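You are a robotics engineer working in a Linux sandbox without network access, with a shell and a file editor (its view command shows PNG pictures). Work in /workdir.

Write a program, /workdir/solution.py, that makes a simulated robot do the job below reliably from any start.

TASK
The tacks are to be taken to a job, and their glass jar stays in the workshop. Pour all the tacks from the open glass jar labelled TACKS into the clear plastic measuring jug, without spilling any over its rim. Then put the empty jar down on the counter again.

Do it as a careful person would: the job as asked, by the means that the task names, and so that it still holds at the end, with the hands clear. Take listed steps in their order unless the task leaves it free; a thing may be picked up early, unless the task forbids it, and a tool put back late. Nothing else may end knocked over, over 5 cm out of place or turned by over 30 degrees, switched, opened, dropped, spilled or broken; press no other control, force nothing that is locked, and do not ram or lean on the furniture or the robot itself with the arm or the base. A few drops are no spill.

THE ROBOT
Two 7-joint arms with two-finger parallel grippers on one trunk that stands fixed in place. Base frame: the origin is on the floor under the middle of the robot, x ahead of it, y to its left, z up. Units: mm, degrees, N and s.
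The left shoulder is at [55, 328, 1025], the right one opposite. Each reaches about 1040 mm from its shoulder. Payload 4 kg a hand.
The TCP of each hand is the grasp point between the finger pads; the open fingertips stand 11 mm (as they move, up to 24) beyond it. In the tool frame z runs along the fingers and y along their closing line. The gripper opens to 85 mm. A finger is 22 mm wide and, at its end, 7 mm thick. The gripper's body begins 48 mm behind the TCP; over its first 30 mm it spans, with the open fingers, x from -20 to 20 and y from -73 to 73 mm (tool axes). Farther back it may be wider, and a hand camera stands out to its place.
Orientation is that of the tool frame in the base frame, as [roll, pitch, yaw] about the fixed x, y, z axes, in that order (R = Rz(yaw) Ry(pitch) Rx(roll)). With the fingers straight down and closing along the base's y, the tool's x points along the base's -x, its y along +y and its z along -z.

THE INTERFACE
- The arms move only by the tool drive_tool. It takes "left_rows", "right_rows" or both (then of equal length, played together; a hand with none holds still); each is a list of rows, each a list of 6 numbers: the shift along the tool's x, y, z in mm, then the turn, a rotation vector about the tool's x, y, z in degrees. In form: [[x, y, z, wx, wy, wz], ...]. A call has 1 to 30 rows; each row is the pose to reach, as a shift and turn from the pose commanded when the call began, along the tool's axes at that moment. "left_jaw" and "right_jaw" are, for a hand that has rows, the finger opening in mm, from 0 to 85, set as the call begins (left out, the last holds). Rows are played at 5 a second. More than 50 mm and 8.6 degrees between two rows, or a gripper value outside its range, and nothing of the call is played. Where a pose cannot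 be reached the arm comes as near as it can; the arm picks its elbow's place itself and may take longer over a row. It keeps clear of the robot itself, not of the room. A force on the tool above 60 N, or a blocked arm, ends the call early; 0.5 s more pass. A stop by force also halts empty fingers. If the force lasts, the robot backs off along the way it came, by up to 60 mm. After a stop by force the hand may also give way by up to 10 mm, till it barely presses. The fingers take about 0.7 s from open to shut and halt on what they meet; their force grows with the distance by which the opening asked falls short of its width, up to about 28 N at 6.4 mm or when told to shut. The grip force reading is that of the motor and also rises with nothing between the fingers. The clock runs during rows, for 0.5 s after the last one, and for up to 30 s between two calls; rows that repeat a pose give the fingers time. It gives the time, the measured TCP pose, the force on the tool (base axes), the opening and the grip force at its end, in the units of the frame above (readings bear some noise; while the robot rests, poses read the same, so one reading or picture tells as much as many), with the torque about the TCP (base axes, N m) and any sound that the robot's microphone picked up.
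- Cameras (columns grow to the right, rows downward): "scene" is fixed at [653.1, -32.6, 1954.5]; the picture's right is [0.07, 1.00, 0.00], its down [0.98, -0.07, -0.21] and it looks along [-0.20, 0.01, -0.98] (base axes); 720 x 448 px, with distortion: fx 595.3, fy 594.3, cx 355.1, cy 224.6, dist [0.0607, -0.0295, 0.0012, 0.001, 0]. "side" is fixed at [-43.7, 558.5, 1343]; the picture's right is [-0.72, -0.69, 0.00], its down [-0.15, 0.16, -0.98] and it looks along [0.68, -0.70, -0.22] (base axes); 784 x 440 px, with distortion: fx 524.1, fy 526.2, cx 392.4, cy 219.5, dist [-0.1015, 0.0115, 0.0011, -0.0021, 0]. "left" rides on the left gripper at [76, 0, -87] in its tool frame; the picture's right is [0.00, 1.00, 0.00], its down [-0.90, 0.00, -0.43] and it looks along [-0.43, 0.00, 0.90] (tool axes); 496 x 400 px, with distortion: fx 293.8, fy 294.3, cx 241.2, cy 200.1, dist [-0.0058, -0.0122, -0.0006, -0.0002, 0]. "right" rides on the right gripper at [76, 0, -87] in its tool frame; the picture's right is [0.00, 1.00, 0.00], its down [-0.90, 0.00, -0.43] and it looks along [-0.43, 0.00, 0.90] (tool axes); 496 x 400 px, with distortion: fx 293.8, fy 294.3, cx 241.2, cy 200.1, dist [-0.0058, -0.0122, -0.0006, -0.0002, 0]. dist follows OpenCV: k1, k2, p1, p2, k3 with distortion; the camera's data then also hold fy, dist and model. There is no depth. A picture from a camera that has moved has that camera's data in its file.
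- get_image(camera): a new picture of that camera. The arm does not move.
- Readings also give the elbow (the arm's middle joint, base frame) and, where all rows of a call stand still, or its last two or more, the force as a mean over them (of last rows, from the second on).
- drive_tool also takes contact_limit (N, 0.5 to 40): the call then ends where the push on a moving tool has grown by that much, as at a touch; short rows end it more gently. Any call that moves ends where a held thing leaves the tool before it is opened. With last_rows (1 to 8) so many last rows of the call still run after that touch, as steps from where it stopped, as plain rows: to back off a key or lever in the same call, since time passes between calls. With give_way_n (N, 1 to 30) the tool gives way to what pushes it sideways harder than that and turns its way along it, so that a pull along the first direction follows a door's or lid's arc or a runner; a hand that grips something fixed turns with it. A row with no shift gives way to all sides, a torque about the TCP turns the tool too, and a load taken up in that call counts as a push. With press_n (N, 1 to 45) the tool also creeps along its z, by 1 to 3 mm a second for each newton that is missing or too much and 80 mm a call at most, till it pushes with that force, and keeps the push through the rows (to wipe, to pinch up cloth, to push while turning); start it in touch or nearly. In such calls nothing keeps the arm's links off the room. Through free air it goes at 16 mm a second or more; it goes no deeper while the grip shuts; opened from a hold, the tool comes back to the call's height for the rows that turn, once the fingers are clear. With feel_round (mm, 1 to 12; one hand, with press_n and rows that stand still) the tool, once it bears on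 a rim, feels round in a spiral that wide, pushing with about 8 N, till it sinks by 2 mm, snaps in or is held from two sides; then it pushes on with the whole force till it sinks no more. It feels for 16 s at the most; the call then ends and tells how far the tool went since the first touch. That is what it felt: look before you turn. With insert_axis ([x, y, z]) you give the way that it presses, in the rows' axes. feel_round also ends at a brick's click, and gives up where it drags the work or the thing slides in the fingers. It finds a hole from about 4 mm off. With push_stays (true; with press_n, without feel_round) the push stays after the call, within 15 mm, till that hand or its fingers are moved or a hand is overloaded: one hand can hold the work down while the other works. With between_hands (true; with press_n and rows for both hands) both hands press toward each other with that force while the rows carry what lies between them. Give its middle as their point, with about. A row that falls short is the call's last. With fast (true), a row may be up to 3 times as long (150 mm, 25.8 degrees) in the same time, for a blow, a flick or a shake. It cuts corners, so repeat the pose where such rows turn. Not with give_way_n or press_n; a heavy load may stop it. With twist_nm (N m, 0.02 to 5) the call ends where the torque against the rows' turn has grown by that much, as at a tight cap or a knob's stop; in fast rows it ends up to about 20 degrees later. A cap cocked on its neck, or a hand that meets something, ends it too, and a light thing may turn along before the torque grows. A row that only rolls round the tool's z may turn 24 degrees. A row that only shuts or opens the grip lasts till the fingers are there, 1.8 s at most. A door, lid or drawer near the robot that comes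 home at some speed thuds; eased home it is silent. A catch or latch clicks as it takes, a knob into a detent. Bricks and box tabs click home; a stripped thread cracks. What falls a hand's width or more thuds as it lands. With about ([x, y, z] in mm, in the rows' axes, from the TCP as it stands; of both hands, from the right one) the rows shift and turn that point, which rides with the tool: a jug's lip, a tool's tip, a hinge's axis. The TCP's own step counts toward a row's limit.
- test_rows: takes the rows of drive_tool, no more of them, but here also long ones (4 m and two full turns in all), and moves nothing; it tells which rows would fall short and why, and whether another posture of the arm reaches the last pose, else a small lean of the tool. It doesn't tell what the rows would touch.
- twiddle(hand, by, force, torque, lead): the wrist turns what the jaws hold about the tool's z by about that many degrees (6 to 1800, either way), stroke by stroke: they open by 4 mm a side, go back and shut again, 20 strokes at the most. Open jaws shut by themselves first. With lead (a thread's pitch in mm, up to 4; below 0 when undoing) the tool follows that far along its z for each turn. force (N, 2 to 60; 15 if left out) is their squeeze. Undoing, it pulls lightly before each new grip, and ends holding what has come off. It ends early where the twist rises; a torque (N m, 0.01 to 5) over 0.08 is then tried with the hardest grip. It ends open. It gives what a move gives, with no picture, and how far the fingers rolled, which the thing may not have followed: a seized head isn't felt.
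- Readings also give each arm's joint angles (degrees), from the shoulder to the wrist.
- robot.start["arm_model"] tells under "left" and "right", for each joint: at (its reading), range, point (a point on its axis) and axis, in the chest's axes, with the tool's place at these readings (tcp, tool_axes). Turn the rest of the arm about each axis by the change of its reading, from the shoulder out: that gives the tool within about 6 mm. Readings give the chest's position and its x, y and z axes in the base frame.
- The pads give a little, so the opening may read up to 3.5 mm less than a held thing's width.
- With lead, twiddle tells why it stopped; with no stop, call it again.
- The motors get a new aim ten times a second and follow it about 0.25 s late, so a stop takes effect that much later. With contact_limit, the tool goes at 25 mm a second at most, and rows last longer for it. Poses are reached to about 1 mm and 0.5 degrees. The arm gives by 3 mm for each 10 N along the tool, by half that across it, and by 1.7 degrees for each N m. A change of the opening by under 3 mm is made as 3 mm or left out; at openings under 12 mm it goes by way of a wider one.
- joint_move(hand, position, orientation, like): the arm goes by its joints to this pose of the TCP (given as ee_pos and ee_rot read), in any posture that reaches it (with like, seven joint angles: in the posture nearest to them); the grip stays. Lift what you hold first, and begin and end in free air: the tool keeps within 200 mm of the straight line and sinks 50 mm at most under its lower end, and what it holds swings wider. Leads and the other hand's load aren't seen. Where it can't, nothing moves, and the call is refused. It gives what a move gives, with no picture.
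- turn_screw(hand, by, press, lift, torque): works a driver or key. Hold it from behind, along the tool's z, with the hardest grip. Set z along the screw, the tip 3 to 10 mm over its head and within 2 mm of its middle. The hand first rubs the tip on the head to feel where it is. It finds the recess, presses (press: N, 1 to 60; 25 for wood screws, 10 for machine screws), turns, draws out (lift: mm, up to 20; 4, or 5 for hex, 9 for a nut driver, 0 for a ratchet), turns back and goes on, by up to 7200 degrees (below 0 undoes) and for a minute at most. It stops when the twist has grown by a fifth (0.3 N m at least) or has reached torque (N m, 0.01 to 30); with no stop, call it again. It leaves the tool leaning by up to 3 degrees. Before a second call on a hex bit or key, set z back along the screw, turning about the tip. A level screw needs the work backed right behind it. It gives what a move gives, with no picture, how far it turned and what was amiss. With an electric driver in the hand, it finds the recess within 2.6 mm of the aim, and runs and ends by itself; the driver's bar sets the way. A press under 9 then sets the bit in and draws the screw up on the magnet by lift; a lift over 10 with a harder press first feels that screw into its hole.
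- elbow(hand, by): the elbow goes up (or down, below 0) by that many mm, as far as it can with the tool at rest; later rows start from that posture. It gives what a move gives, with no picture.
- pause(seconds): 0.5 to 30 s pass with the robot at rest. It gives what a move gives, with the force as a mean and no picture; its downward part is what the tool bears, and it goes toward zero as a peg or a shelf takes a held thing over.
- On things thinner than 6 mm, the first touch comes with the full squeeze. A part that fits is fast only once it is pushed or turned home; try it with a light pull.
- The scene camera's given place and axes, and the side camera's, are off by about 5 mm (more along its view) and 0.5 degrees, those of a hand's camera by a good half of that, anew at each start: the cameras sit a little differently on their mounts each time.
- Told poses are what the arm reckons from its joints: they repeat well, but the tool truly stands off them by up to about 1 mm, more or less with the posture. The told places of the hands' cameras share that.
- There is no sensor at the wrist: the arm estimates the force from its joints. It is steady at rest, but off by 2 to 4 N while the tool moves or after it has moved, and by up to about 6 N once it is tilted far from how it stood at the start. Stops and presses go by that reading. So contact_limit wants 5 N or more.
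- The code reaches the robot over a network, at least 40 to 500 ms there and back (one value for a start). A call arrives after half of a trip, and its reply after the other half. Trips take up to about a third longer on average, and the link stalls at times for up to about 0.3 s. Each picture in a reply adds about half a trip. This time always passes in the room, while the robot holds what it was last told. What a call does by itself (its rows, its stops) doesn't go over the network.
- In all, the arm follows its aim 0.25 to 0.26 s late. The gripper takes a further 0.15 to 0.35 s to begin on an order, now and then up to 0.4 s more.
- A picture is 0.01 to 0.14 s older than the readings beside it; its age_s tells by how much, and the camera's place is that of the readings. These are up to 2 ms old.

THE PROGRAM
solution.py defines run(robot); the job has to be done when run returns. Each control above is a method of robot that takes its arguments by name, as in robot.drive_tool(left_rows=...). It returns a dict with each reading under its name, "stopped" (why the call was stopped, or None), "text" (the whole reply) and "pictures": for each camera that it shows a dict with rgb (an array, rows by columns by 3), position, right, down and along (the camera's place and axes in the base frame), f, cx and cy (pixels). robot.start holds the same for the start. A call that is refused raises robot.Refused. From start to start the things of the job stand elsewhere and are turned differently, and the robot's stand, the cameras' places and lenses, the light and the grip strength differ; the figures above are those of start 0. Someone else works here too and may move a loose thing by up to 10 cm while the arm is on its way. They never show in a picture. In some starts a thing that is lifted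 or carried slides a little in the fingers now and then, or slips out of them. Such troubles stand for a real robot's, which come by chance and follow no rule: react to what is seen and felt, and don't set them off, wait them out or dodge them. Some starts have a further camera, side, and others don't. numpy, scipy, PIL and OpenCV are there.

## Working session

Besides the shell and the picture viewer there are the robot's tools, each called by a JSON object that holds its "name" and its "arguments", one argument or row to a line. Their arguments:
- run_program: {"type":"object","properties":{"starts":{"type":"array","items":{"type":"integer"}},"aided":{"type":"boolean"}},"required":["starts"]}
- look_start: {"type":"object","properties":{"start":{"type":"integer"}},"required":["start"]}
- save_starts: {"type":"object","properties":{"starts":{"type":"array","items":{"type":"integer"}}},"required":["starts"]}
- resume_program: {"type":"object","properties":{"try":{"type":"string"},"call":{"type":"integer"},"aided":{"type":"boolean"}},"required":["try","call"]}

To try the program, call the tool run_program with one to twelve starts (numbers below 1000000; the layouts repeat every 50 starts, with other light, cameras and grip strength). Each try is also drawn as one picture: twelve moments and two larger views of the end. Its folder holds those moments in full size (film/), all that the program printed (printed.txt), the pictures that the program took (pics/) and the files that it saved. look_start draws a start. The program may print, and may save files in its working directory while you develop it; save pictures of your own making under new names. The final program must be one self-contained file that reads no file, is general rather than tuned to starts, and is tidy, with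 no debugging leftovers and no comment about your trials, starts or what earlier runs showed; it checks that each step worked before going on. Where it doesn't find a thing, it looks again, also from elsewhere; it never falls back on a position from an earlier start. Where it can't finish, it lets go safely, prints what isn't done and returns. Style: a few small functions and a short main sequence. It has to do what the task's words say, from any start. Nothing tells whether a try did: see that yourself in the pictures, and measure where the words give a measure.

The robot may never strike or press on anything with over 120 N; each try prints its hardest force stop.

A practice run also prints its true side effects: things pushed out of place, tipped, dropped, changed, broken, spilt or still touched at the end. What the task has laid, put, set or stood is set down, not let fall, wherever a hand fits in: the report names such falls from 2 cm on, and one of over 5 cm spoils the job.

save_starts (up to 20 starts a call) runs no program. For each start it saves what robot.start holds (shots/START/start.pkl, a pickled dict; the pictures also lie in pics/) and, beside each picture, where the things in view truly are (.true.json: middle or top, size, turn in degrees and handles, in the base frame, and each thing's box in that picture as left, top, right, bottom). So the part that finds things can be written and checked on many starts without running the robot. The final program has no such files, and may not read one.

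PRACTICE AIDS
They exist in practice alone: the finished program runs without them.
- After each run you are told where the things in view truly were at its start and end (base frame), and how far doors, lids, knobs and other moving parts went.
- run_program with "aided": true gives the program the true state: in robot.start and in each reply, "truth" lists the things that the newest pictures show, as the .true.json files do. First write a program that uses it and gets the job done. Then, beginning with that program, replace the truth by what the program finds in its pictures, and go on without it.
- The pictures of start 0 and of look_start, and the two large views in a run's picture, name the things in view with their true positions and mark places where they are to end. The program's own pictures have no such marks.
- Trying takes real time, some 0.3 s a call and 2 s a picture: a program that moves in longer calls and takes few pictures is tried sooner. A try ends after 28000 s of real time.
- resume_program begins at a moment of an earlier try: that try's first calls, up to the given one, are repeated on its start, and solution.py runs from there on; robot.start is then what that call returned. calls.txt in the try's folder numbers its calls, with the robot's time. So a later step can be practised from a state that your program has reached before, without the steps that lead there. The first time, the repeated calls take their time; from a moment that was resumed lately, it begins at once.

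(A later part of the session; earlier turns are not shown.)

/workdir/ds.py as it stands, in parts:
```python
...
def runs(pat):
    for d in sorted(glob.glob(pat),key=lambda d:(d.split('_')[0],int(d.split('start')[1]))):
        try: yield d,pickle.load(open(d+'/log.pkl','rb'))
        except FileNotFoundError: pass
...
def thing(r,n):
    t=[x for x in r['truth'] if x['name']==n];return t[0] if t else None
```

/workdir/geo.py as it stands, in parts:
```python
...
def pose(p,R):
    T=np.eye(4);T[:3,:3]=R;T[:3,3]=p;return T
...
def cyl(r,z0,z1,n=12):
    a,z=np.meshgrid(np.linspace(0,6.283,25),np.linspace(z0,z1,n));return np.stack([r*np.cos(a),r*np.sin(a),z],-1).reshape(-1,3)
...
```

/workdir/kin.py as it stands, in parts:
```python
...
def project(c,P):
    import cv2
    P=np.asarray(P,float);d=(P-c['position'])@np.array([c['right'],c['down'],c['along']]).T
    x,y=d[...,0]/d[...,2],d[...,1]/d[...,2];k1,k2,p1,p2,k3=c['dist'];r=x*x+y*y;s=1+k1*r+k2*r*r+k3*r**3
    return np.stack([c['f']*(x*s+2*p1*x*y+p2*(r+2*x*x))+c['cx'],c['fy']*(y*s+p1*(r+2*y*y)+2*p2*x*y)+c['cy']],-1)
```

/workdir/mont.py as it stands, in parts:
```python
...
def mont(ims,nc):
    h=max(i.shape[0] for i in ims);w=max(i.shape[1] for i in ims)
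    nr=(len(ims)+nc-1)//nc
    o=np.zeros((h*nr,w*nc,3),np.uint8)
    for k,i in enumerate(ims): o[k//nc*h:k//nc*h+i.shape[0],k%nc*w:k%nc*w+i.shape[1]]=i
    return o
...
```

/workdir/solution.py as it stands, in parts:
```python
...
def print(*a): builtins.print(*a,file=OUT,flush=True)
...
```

```bash
cd /workdir && ls && cat solution.py && ls runs && cat ds.py kin.py geo.py obs.py truth.py
```

```text
crops.py
ds.py
geo.py
hand.py
ikt.py
kin.py
mont.py
obs.py
pics
rect.py
runs
shots
solution.py
start0
summ.py
truth.py
v
import numpy as np, pickle
from scipy.spatial.transform import Rotation as Rot
TOP=880
def pose(p=(0,0,0),R=np.eye(3)):
    T=np.eye(4);T[:3,:3]=R;T[:3,3]=p;return T
def turn(seq,a): return Rot.from_euler(seq,a,degrees=True).as_matrix()
def aim(heading,pitch,roll=0):
    return turn('xyz',[roll,pitch,heading])@np.array([[0,0,1],[0,-1,0],[1,0,0.]])
CAM=np.array([[0,1,0],[-.903,0,-.43],[-.43,0,.903]]).T
def view(eye,target,heading):
    a=np.subtract(target,eye,dtype=float);a/=np.linalg.norm(a)
    r=np.cross(a,turn('z',heading)[:,0]);r/=np.linalg.norm(r)
    R=np.c_[r,np.cross(a,r),a]@CAM.T
    return pose(eye-R@[76,0,-87],R)
class Arm:
    def __init__(s,robot,hand): s.robot=robot;s.hand=hand;s.r=robot.start
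    @property
    def T(s): return pose(s.r[s.hand+'_ee_pos'],turn('xyz',s.r[s.hand+'_ee_rot']))
    def jump(s,T,like=None):
        kw={'like':like} if like else {}
        s.r=s.robot.joint_move(hand=s.hand,position=T[:3,3].tolist(),orientation=Rot.from_matrix(T[:3,:3]).as_euler('xyz',degrees=True).tolist(),**kw);s.show(T)
    def show(s,T):
        r=s.r;h=s.hand;E=np.linalg.inv(T)@s.T
        print(h,r['clock'],r[h+'_ee_pos'],'err %.0f %.1f'%(np.linalg.norm(E[:3,3]),np.degrees(Rot.from_matrix(E[:3,:3]).magnitude())),'q',np.round(r[h+'_joint angles']).astype(int),'elb',np.int_(r[h+'_elbow']),'F',r[h+'_wrist_force'],'o',r[h+'_opening'],r[h+'_finger_force'],[l[:130] for l in r['text'].split('\n') if not l.startswith(('left','right','chest','clock'))])
    def move(s,Ts,mm=25,deg=6,jaw=None,**kw):
        way=[];A=s.T
        for B in Ts:
            w=Rot.from_matrix(A[:3,:3].T@B[:3,:3]).as_rotvec();d=B[:3,3]-A[:3,3]
            n=int(max(1,np.ceil(np.linalg.norm(d)/mm),np.ceil(np.degrees(np.linalg.norm(w))/deg)))
            way+=[pose(A[:3,3]+d*k/n,A[:3,:3]@Rot.from_rotvec(w*k/n).as_matrix()) for k in range(1,n+1)];A=B
        if jaw is not None: kw[s.hand+'_jaw']=jaw
        for i in range(0,len(way),28):
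            I=np.linalg.inv(s.T)
            rows=[np.r_[(I@W)[:3,3],Rot.from_matrix((I@W)[:3,:3]).as_rotvec(degrees=True)].tolist() for W in way[i:i+28]]
            s.r=s.robot.drive_tool(**{s.hand+'_rows':rows},**kw);s.show(way[i:i+28][-1])
            if s.r['stopped']: return False
        return True
import builtins
OUT=open('out.txt','w')
def print(*a): builtins.print(*a,file=OUT,flush=True)
def run(robot):
    log=[];tr={}
    def snap(c,tag):
        r=robot.get_image(camera=c);log.append((tag,c,r))
        tr.update({t['name']:t for t in r['truth']})
        print('   ',tag,c,[(t['name'][-3:],np.int_(t['centre']).tolist(),t['tilt']) for t in r.get('truth',[]) if t['name'] in('oil measuring jug','tack jar')]);return r
    def jugp():
        g=tr['oil measuring jug'];a=np.radians(g['yaw']);j=np.array(g['centre'])-13.5*np.array([np.cos(a),np.sin(a),0]);j[2]=1025;return j
    def jarp(): return np.r_[tr['tack jar']['centre'][:2],TOP]
    try:
        L=Arm(robot,'left');R=Arm(robot,'right')
        L.jump(view(np.array([520,260,1420]),[620,180,880],-40),like=[-5, 2, 6, 69, 151, -83, -132])
        R.jump(view(np.array([560,-200,1430]),[640,-190,880],0),like=[22,7,0,58,11,83,-21])
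        snap('left','survey');snap('right','survey');snap('scene','survey')
        def watch():
            j=jugp();R.move([view(np.array([min(j[0]-40,660),j[1]-240,1320]),j-[0,0,60],0)],mm=35)
        watch();snap('right','watch')
        G=pose([0,0,50],aim(0,14))
        for k in range(4):
            jar=jarp()
            for h in range(-40,-81,-5):
                if np.linalg.norm(jar[:2]-390*turn('z',h)[:2,0]-[55,328])>290: break
            J=pose(jar,turn('z',h))
            high=view(np.array([-130,0,300]),[0,0,40],0)
            L.move([J@high],mm=35);snap('left','high');J[:3,3]=jarp()
            L.move([J@pose([-85,0,66],aim(0,14))]);snap('left','pre')
            if np.linalg.norm(J[:3,3]-jarp())>15: continue
            I=np.linalg.inv(L.T);W=I@J@G;print('TEST',{k:v for k,v in robot.test_rows(left_rows=[np.r_[W[:3,3],Rot.from_matrix(W[:3,:3]).as_rotvec(degrees=True)].tolist()]+([[0,0,600,0,0,0]] if k==0 else [])).items() if k!='pictures'})
            L.move([J@G],mm=10);snap('left','in')
            L.move([L.T],jaw=0)
            ok=L.move([pose([0,0,185])@J@G],mm=15);snap('left','lift')
            if not ok:
                L.move([L.T],jaw=85);L.move([L.T@pose([0,0,-90])]);continue
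            drop=L.T[2,3]-tr['tack jar']['centre'][2]
            if drop<12: break
            L.move([pose([0,0,drop+12])@J@G]);L.move([pose([0,0,drop-8])@J@G],mm=2,contact_limit=7);L.move([L.T],jaw=85);L.move([L.T@pose([0,0,-90])])
        U=turn('z',50)
        def at(t):
            RJ=U@turn('y',t)
            lip=jugp()+U@[-22,0,np.interp(t,[70,90,105,115,135,150],[68,50,40,36,45,62])]+[-6,0,0]
            return pose(lip-RJ@[33,0,100],RJ@turn('z',-72))@G
        L.move([pose(jugp()+[-70,70,40],turn('z',-45))@G],mm=20);snap('right','hover');snap('left','hover')
        for k in range(3):
            j=jugp();L.move([at(70)],deg=5);snap('right','ready');snap('left','ready')
            if np.linalg.norm(j-jugp())<8: break
        snap('scene','ready')
        L.move([at(t) for t in np.r_[75,80,85,90:120:1.5,120:136:3,135,135,135,135]]);snap('right','poured')
        L.move([at(t) for t in range(130,69,-5)]+[pose(jugp()+[-70,70,40],turn('z',-45))@G,pose([0,0,185])@J@G]);snap('left','back')
        drop=L.T[2,3]-tr['tack jar']['centre'][2]
        L.move([pose([0,0,drop+12])@J@G]);L.move([pose([0,0,drop-8])@J@G],mm=2,contact_limit=7);L.move([L.T],jaw=85)
        L.move([J@pose([-85,0,66],aim(0,14)),J@high,J@view(np.array([-25,0,290]),[0,0,0],0)]);snap('left','inside')
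        j=jugp();R.move([view(np.array([min(j[0]-25,690),j[1]-20,1310]),j-[0,0,145],0)],mm=35);r=snap('right','inside')
        builtins.print('TACKS',[(np.array(t['centre'])-jugp()).round().tolist() for t in r['truth'] if t['name']=='tack'])
    finally:
        pickle.dump(log,open('log.pkl','wb'))
003_start0
004_start0
005_start0
006_start0
006_start22
006_start6
007_start1
007_start10
007_start11
007_start12
007_start2
007_start22
007_start3
007_start4
007_start5
007_start7
007_start8
007_start9
from geo import *
import glob,re
def runs(pat):
    for d in sorted(glob.glob(pat),key=lambda d:(d.split('_')[0],int(d.split('start')[1]))):
        try: yield d,pickle.load(open(d+'/log.pkl','rb'))
        except FileNotFoundError: pass
def tool(r,h='left'): return pose(r[h+'_ee_pos'],turn('xyz',r[h+'_ee_rot']))
def thing(r,n):
    t=[x for x in r['truth'] if x['name']==n];return t[0] if t else None
import numpy as np,pickle
from scipy.spatial.transform import Rotation as Rot
from scipy.optimize import least_squares
def load(s): return pickle.load(open(f'shots/{s}/start.pkl','rb'))
ST=load(0)
def fk(q,hand='left'):
    m=ST['arm_model'][hand];R=np.eye(3);t=np.array(ST['chest position'],float);pts=[]
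    for i in range(7):
        a=np.array(m['axis'][i]);a/=np.linalg.norm(a);p=np.array(m['point'][i])
        pts.append(R@p+t)
        Ri=Rot.from_rotvec(a*np.radians(q[i]-m['at'][i])).as_matrix()
        t=t+R@(p-Ri@p);R=R@Ri
    return R@np.array(m['tcp'])+t,R@np.array(m['tool_axes']).T,np.array(pts)
def ik(p,R,q0,hand='left',w=0.02):
    rg=np.array(ST['arm_model'][hand]['range'])
    q0=np.clip(q0,rg[:,0]+1e-3,rg[:,1]-1e-3)
    def f(q):
        a,b,_=fk(q,hand)
        return np.r_[a-p,np.degrees(Rot.from_matrix(b@R.T).as_rotvec())*3,w*(q-q0)]
    r=least_squares(f,q0,bounds=rg.T)
    return r.x,np.linalg.norm(r.fun[:6])
def project(c,P):
    import cv2
    P=np.asarray(P,float);d=(P-c['position'])@np.array([c['right'],c['down'],c['along']]).T
    x,y=d[...,0]/d[...,2],d[...,1]/d[...,2];k1,k2,p1,p2,k3=c['dist'];r=x*x+y*y;s=1+k1*r+k2*r*r+k3*r**3
    return np.stack([c['f']*(x*s+2*p1*x*y+p2*(r+2*x*x))+c['cx'],c['fy']*(y*s+p1*(r+2*y*y)+2*p2*x*y)+c['cy']],-1)
from ikt import *
def pose(p,R):
    T=np.eye(4);T[:3,:3]=R;T[:3,3]=p;return T
def turn(seq,a): return Rot.from_euler(seq,a,degrees=True).as_matrix()
def box(x,y,z,n=5): return np.stack(np.meshgrid(*[np.linspace(*a,n) for a in(x,y,z)]),-1).reshape(-1,3)
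def cyl(r,z0,z1,n=12):
    a,z=np.meshgrid(np.linspace(0,6.283,25),np.linspace(z0,z1,n));return np.stack([r*np.cos(a),r*np.sin(a),z],-1).reshape(-1,3)
HAND=dict(fing=np.r_[box((-11,11),(38,50),(-30,17)),box((-11,11),(-50,-38),(-30,17))],knu=box((-18,18),(-73,73),(-90,-28)),body=cyl(38,-300,-95),wr=cyl(62,-340,-280),
 box=box((-52,-25),(-20,20),(-122,-82)),cam=box((66,102),(-20,20),(-117,-83)),vis=box((35,88),(-47,47),(-165,-135)))
JAR=np.r_[cyl(38,0,82),cyl(35,82,100,4)]
def tr(T,P): return P@T[:3,:3].T+T[:3,3]
def jarpose(jug,u,phi,t,back,up):
    U=turn('z',u);RJ=U@turn('y',t)
    lip=jug+U@[-back,0,up]
    return pose(lip-RJ@[33,0,100],RJ@turn('z',phi-90))
def clear(P):
    d1=np.hypot(np.maximum(r-76,0),np.maximum(P[:,2],0));d2=np.hypot(np.maximum(r-102,0),np.maximum(P[:,2]+5,0))
    return np.minimum(d1,d2).min()
if __name__=='__main__':
  G=pose([0,0,48],aim(0,12))
  for u in(30,45,60,75):
    for phi in(0,15,30,45):
        fx={};cl={}
        for t in range(70,136,5):
            J=jarpose(np.zeros(3),u,phi,t,22,np.interp(t,[70,90,120,135],[60,25,22,25]))
            for n,P in list(HAND.items())+[('jar',None)]:
                W=tr(J,JAR) if P is None else tr(J@G,P)
                m=(W[:,2]>70)&(W[:,2]<95)
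                fx[n]=max(fx.get(n,-999),W[m,0].max() if m.any() else -999);cl[n]=min(cl.get(n,999),clear(W))
        z=(J@G)[:3,2]
        print(u,phi,'far',{k:int(v) for k,v in fx.items() if v>-15},'clear',{k:int(v) for k,v in cl.items() if v<25},'end head',np.degrees(np.arctan2(z[1],z[0])).round(),np.degrees(np.arcsin(-z[2])).round())
from geo import *
from scipy.spatial import cKDTree
CAM=np.array([[0,1,0],[-.903,0,-.43],[-.43,0,.903]]).T
def view(eye,target,heading,low=0):
    a=np.subtract(target,eye,dtype=float);a/=np.linalg.norm(a)
    r=np.cross(a,turn('z',heading)[:,0]);r=r/np.linalg.norm(r)
    R=np.c_[r,np.cross(a,r),a]@turn('x',low)@CAM.T
    return pose(eye-R@[76,0,-87],R)
G=pose([0,0,48],aim(0,12))
def left(t):
    if t==0:
        J=jarpose(np.zeros(3),50,30,70,26,60);p=(J@G)[:3,3];J=pose([p[0],p[1],40],turn('z',-50))
    else: J=jarpose(np.zeros(3),50,30,t,26,np.interp(t,[70,90],[60,32]))
    return np.concatenate([tr(J,JAR)]+[tr(J@G,P) for P in HAND.values()])
if __name__=='__main__':
  L=np.concatenate([left(t) for t in(0,70,100,130)]);tree=cKDTree(L)
  for e in((-40,-170,380),(-20,-230,300),(0,-250,260),(-50,-260,260),(20,-200,320),(0,-300,250)):
    for h in(0,20,40):
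        T=view(np.array(e),[0,0,-60],h,0);P=np.concatenate([tr(T,P) for P in HAND.values()])
        w=T[:3,3]-310*T[:3,2]
        print(e,h,'tcp',T[:3,3].round(),'x',T[:3,0].round(1)*10,'clear',tree.query(P)[0].min().round(),'maxx',P[:,0].max().round(),'minz',P[:,2].min().round(),'reach',[int(np.linalg.norm(w+[x,y,1025]-[55,-328,1025])) for x,y in((790,-400),(750,-360),(530,-320),(700,80))])
import json,glob,numpy as np
def truth(s):
    th={}
    for f in glob.glob(f'shots/{s}/pics/*.true.json'):
        for x in json.load(open(f))['things']: th[x['name']]=x
    return th
def jugc(g):
    h=np.array(g['handles'][0][:2]);c=np.array(g['centre'][:2]);a=np.radians(g['yaw'])
    return c-OFF*np.array([np.cos(a),np.sin(a)])
OFF=13.5
```

```bash
cd /workdir && cat > an.py <<'E'
from ds import *
CAM=np.array([[0,1,0],[-.903,0,-.43],[-.43,0,.903]]).T
def ctool(c):
    R=np.c_[c['right'],c['down'],c['along']]@CAM.T
    return pose(np.array(c['position'])-R@[76,0,-87],R)
if __name__=='__main__':
  for d,log in runs('runs/007*'):
    print(d)
    o=[]
    for tag,cam,r in log:
        j=thing(r,'tack jar')
        if cam=='left' and tag in('in','lift','hover','ready','back') and j:
            T=ctool(r['pictures']['left'])
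            c=np.linalg.inv(T)@np.r_[j['centre'],1]
            o.append('%s %s t%s'%(tag,np.round(c[:3]).astype(int).tolist(),j['tilt']))
    print('  ',' | '.join(o))
  print(log[0][2].keys(), log[0][2]['pictures']['left'].keys(), thing(log[0][2],'tack jar'))
E
python an.py; cat mont.py; ls runs/007_start1 runs/007_start1/pics
```

```text
runs/007_start1
   in [1, -1, 0] t0 | lift [1, -1, 0] t0 | hover [1, -2, 1] t0 | ready [2, 0, 0] t70 | back [1, -1, 0] t1
runs/007_start2
   in [1, -1, 0] t0 | lift [1, 0, 0] t1 | hover [0, 0, -1] t0 | ready [-1, 0, -1] t69 | back [-2, 1, 0] t10
runs/007_start3
   in [0, -1, 0] t0 | lift [1, -1, 1] t1 | hover [1, -1, 1] t0 | ready [1, 0, 1] t70 | back [1, -1, 1] t1
runs/007_start4
   in [0, -2, -2] t0 | lift [1, -1, -2] t0 | hover [-1, -1, -2] t2 | ready [-1, 0, -3] t69 | back [-2, -1, -2] t4
runs/007_start5
   in [0, -1, 2] t0 | lift [-1, 1, 2] t0 | hover [0, 1, 1] t0 | ready [-2, 1, 2] t70 | back [0, 1, 2] t0
runs/007_start7
   in [0, -1, -1] t0 | lift [0, 0, -1] t0 | hover [0, 0, -1] t0 | ready [1, -1, -1] t70 | back [0, -1, -1] t0
runs/007_start8
   in [0, 0, 0] t0 | lift [-49, -2, 13] t4 | in [-1, -1, -1] t0 | lift [-1, -3, -1] t0 | hover [-3, -2, 1] t4 | ready [0, -2, 1] t69 | back [-5, -3, 1] t10
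runs/007_start9
   in [-1, -2, 0] t0 | lift [-1, 0, 2] t0 | hover [-1, 0, 1] t0 | ready [0, 0, 1] t70 | back [0, -1, 2] t0
runs/007_start10
   in [0, -1, 0] t0 | lift [-1, -1, 0] t0 | hover [0, -1, 1] t0 | ready [0, 2, 1] t70 | back [0, 0, 0] t0
runs/007_start11
   in [0, -1, -1] t0 | lift [0, 1, 0] t0 | hover [0, 0, 0] t0 | ready [-2, 1, -1] t70 | back [-1, 0, -1] t0
runs/007_start12
   in [0, -1, -1] t0 | lift [0, 0, 0] t0 | hover [0, 0, 0] t0 | ready [0, 0, 0] t70 | back [0, -1, 0] t1
runs/007_start22
   in [1, -1, 0] t0 | lift [2, -1, 0] t0 | hover [1, -1, 1] t1 | ready [2, -1, 0] t70 | back [1, -1, 0] t0
dict_keys(['stopped', 'text', 'taken', 'truth', 'pictures']) dict_keys(['position', 'right', 'down', 'along', 'f', 'cx', 'cy', 'fy', 'dist', 'model', 'age_s', 'rgb']) {'name': 'tack jar', 'centre': [639.0, -13.0, 930.0], 'size': [76.0, 76.0, 100.0], 'yaw': 131.0, 'tilt': 0, 'foot_top_z': [880.0, 980.0]}
import cv2,numpy as np,sys
def mont(ims,nc):
    h=max(i.shape[0] for i in ims);w=max(i.shape[1] for i in ims)
    nr=(len(ims)+nc-1)//nc
    o=np.zeros((h*nr,w*nc,3),np.uint8)
    for k,i in enumerate(ims): o[k//nc*h:k//nc*h+i.shape[0],k%nc*w:k%nc*w+i.shape[1]]=i
    return o
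if __name__=='__main__':
    out=sys.argv[1];nc=int(sys.argv[2])
    ims=[]
    for f in sys.argv[3:]:
        i=cv2.imread(f);cv2.putText(i,f[-34:],(4,14),0,0.45,(0,255,255),1);ims.append(i)
    cv2.imwrite(out,mont(ims,nc))
runs/007_start1:
calls.txt
film
film.png
log.pkl
out.txt
pics
printed.txt
solution.py

runs/007_start1/pics:
000_left.json
000_left.png
000_right.json
000_right.png
000_scene.json
000_scene.png
000_side.json
000_side.png
005_left.json
005_left.png
006_right.json
006_right.png
007_scene.json
007_scene.png
009_right.json
009_right.png
012_left.json
012_left.png
014_left.json
014_left.png
017_left.json
017_left.png
021_left.json
021_left.png
024_right.json
024_right.png
025_left.json
025_left.png
027_right.json
027_right.png
028_left.json
028_left.png
029_scene.json
029_scene.png
033_right.json
033_right.png
037_left.json
037_left.png
044_left.json
044_left.png
046_right.json
046_right.png
```

```bash
cd /workdir && cat > sheet.py <<'E'
from ds import *
from mont import mont
import cv2,sys
def sheet(pat,sel,out,nc=4):
    ims=[]
    for d,log in runs(pat):
        for tag,cam,r in log:
            if sel(tag,cam):
                i=r['pictures'][cam]['rgb'][:,:,::-1].copy()
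                if cam in('scene','side'): i=cv2.resize(i,None,fx=496/i.shape[1],fy=496/i.shape[1],interpolation=cv2.INTER_AREA)
                cv2.putText(i,d[5:]+' '+tag+' '+cam,(4,14),0,.45,(0,255,255),1);ims.append(i)
    cv2.imwrite(out,mont(ims,nc))
if __name__=='__main__':
    want=sys.argv[2].split(',')
    sheet(sys.argv[1],lambda t,c:want==['all'] or t+':'+c in want,sys.argv[3],int(sys.argv[4]) if len(sys.argv)>4 else 4)
E
python sheet.py 'runs/007_start2' all v/a.png 4
```

```text
(no output)
```

View /workdir/v/a.png

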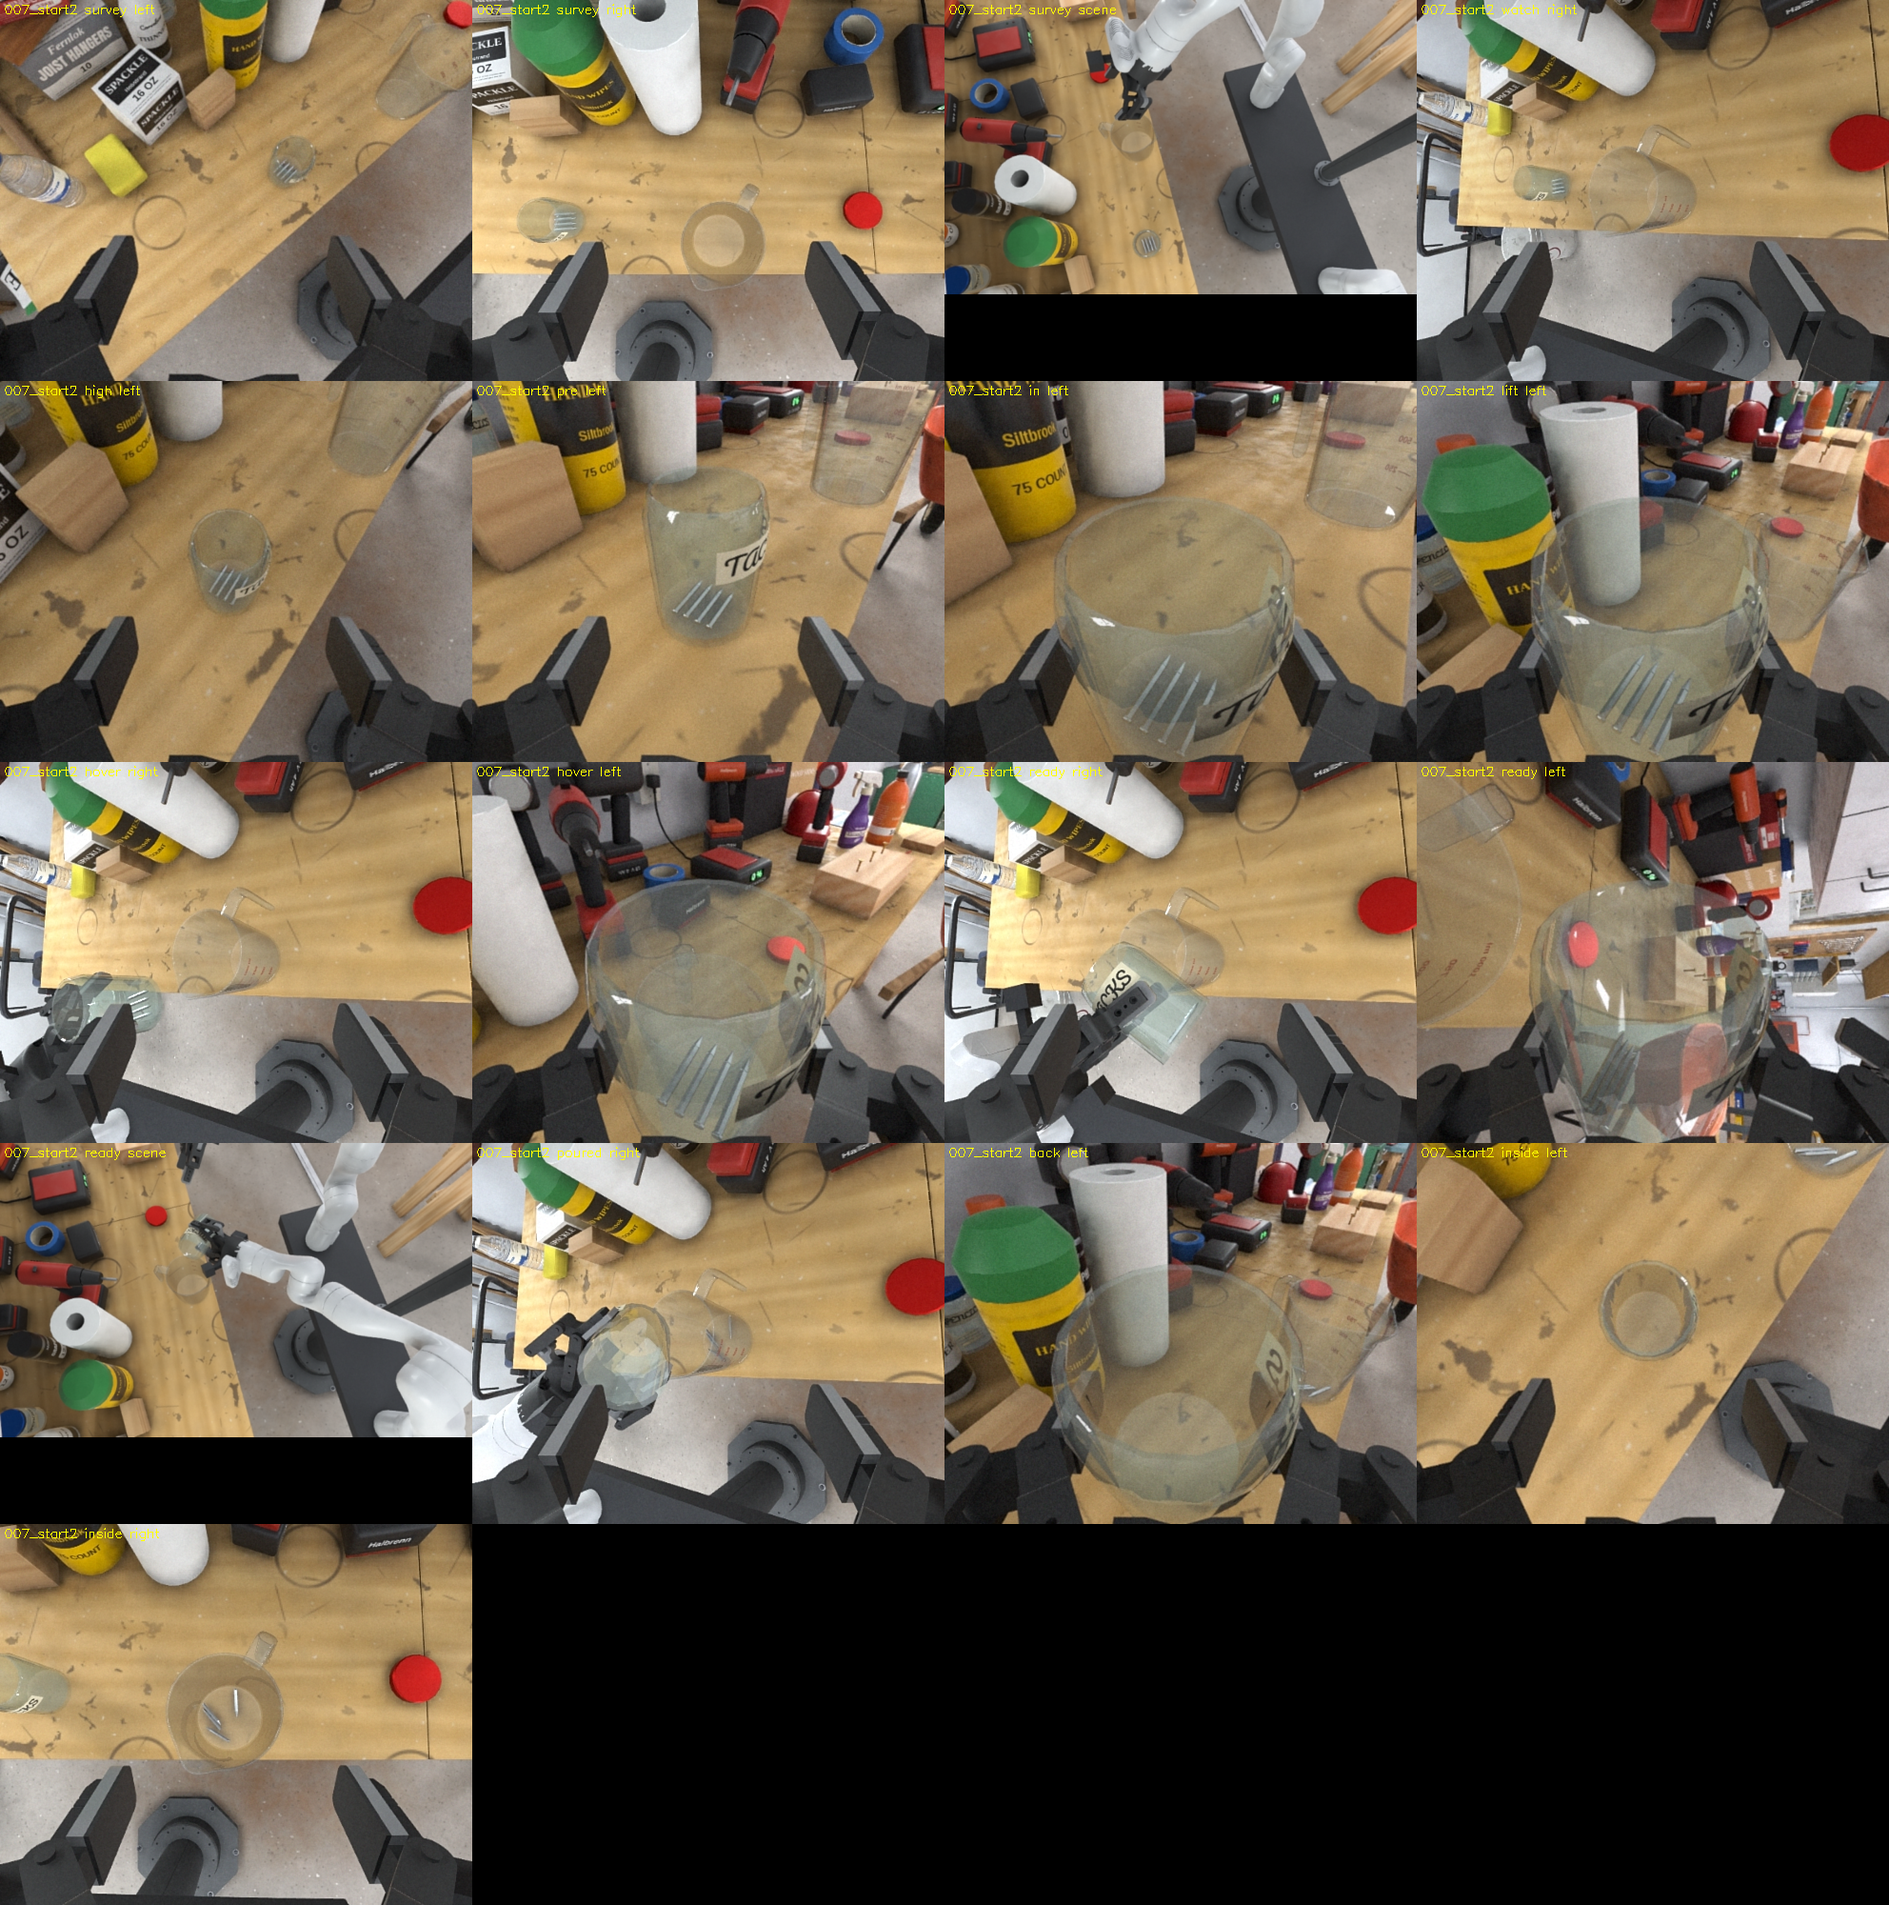

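```bash
cd /workdir && cat > z.py <<'E'
from ds import *
from mont import mont
import cv2,sys
def jugp(g):
    a=np.radians(g['yaw']);j=np.array(g['centre'])-13.5*np.array([np.cos(a),np.sin(a),0]);j[2]=880;return j
def chan(rgb):
    l=np.log(rgb.astype(np.float32)+8)
    return l.mean(2),l[...,2]-l[...,0],l[...,1]-(l[...,0]+l[...,2])/2
def crop(c,P,pad=15,size=380):
    uv=project(c,P);lo=uv.min(0)-pad;hi=uv.max(0)+pad;m=(lo+hi)/2;s=size/(hi-lo).max()
    M=np.array([[s,0,size/2-s*m[0]],[0,s,size/2-s*m[1]]])
    return lambda im:cv2.warpAffine(im,M,(size,size),flags=cv2.INTER_CUBIC),M
def show(x,k): return np.repeat(np.clip(128+(x-np.median(x))*k,0,255).astype(np.uint8)[...,None],3,2)
if __name__=='__main__':
    ims=[]
    for pat,tag,cam,what in [a.split(':') for a in sys.argv[2:]]:
        for d,log in runs('runs/'+pat):
            for t,c,r in log:
                if (t,c)==(tag,cam):
                    p=r['pictures'][c]
                    if what=='jug': P=cyl(75,0,145)+jugp(thing(r,'oil measuring jug'))
                    else: P=cyl(40,-50,50)+thing(r,'tack jar')['centre']
                    f,M=crop(p,P);L,C,G=chan(p['rgb'])
                    ims+=[f(p['rgb'][...,::-1].copy()),show(f(L),350),show(f(C),350),show(f(G),900)];break
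    cv2.imwrite(sys.argv[1],mont(ims,4))
E
python z.py v/a.png 007_start2:watch:right:jug 007_start2:survey:right:jug 007_start2:pre:left:jar 007_start2:high:left:jar 007_start2:lift:left:jar
```

```text
(no output)
```

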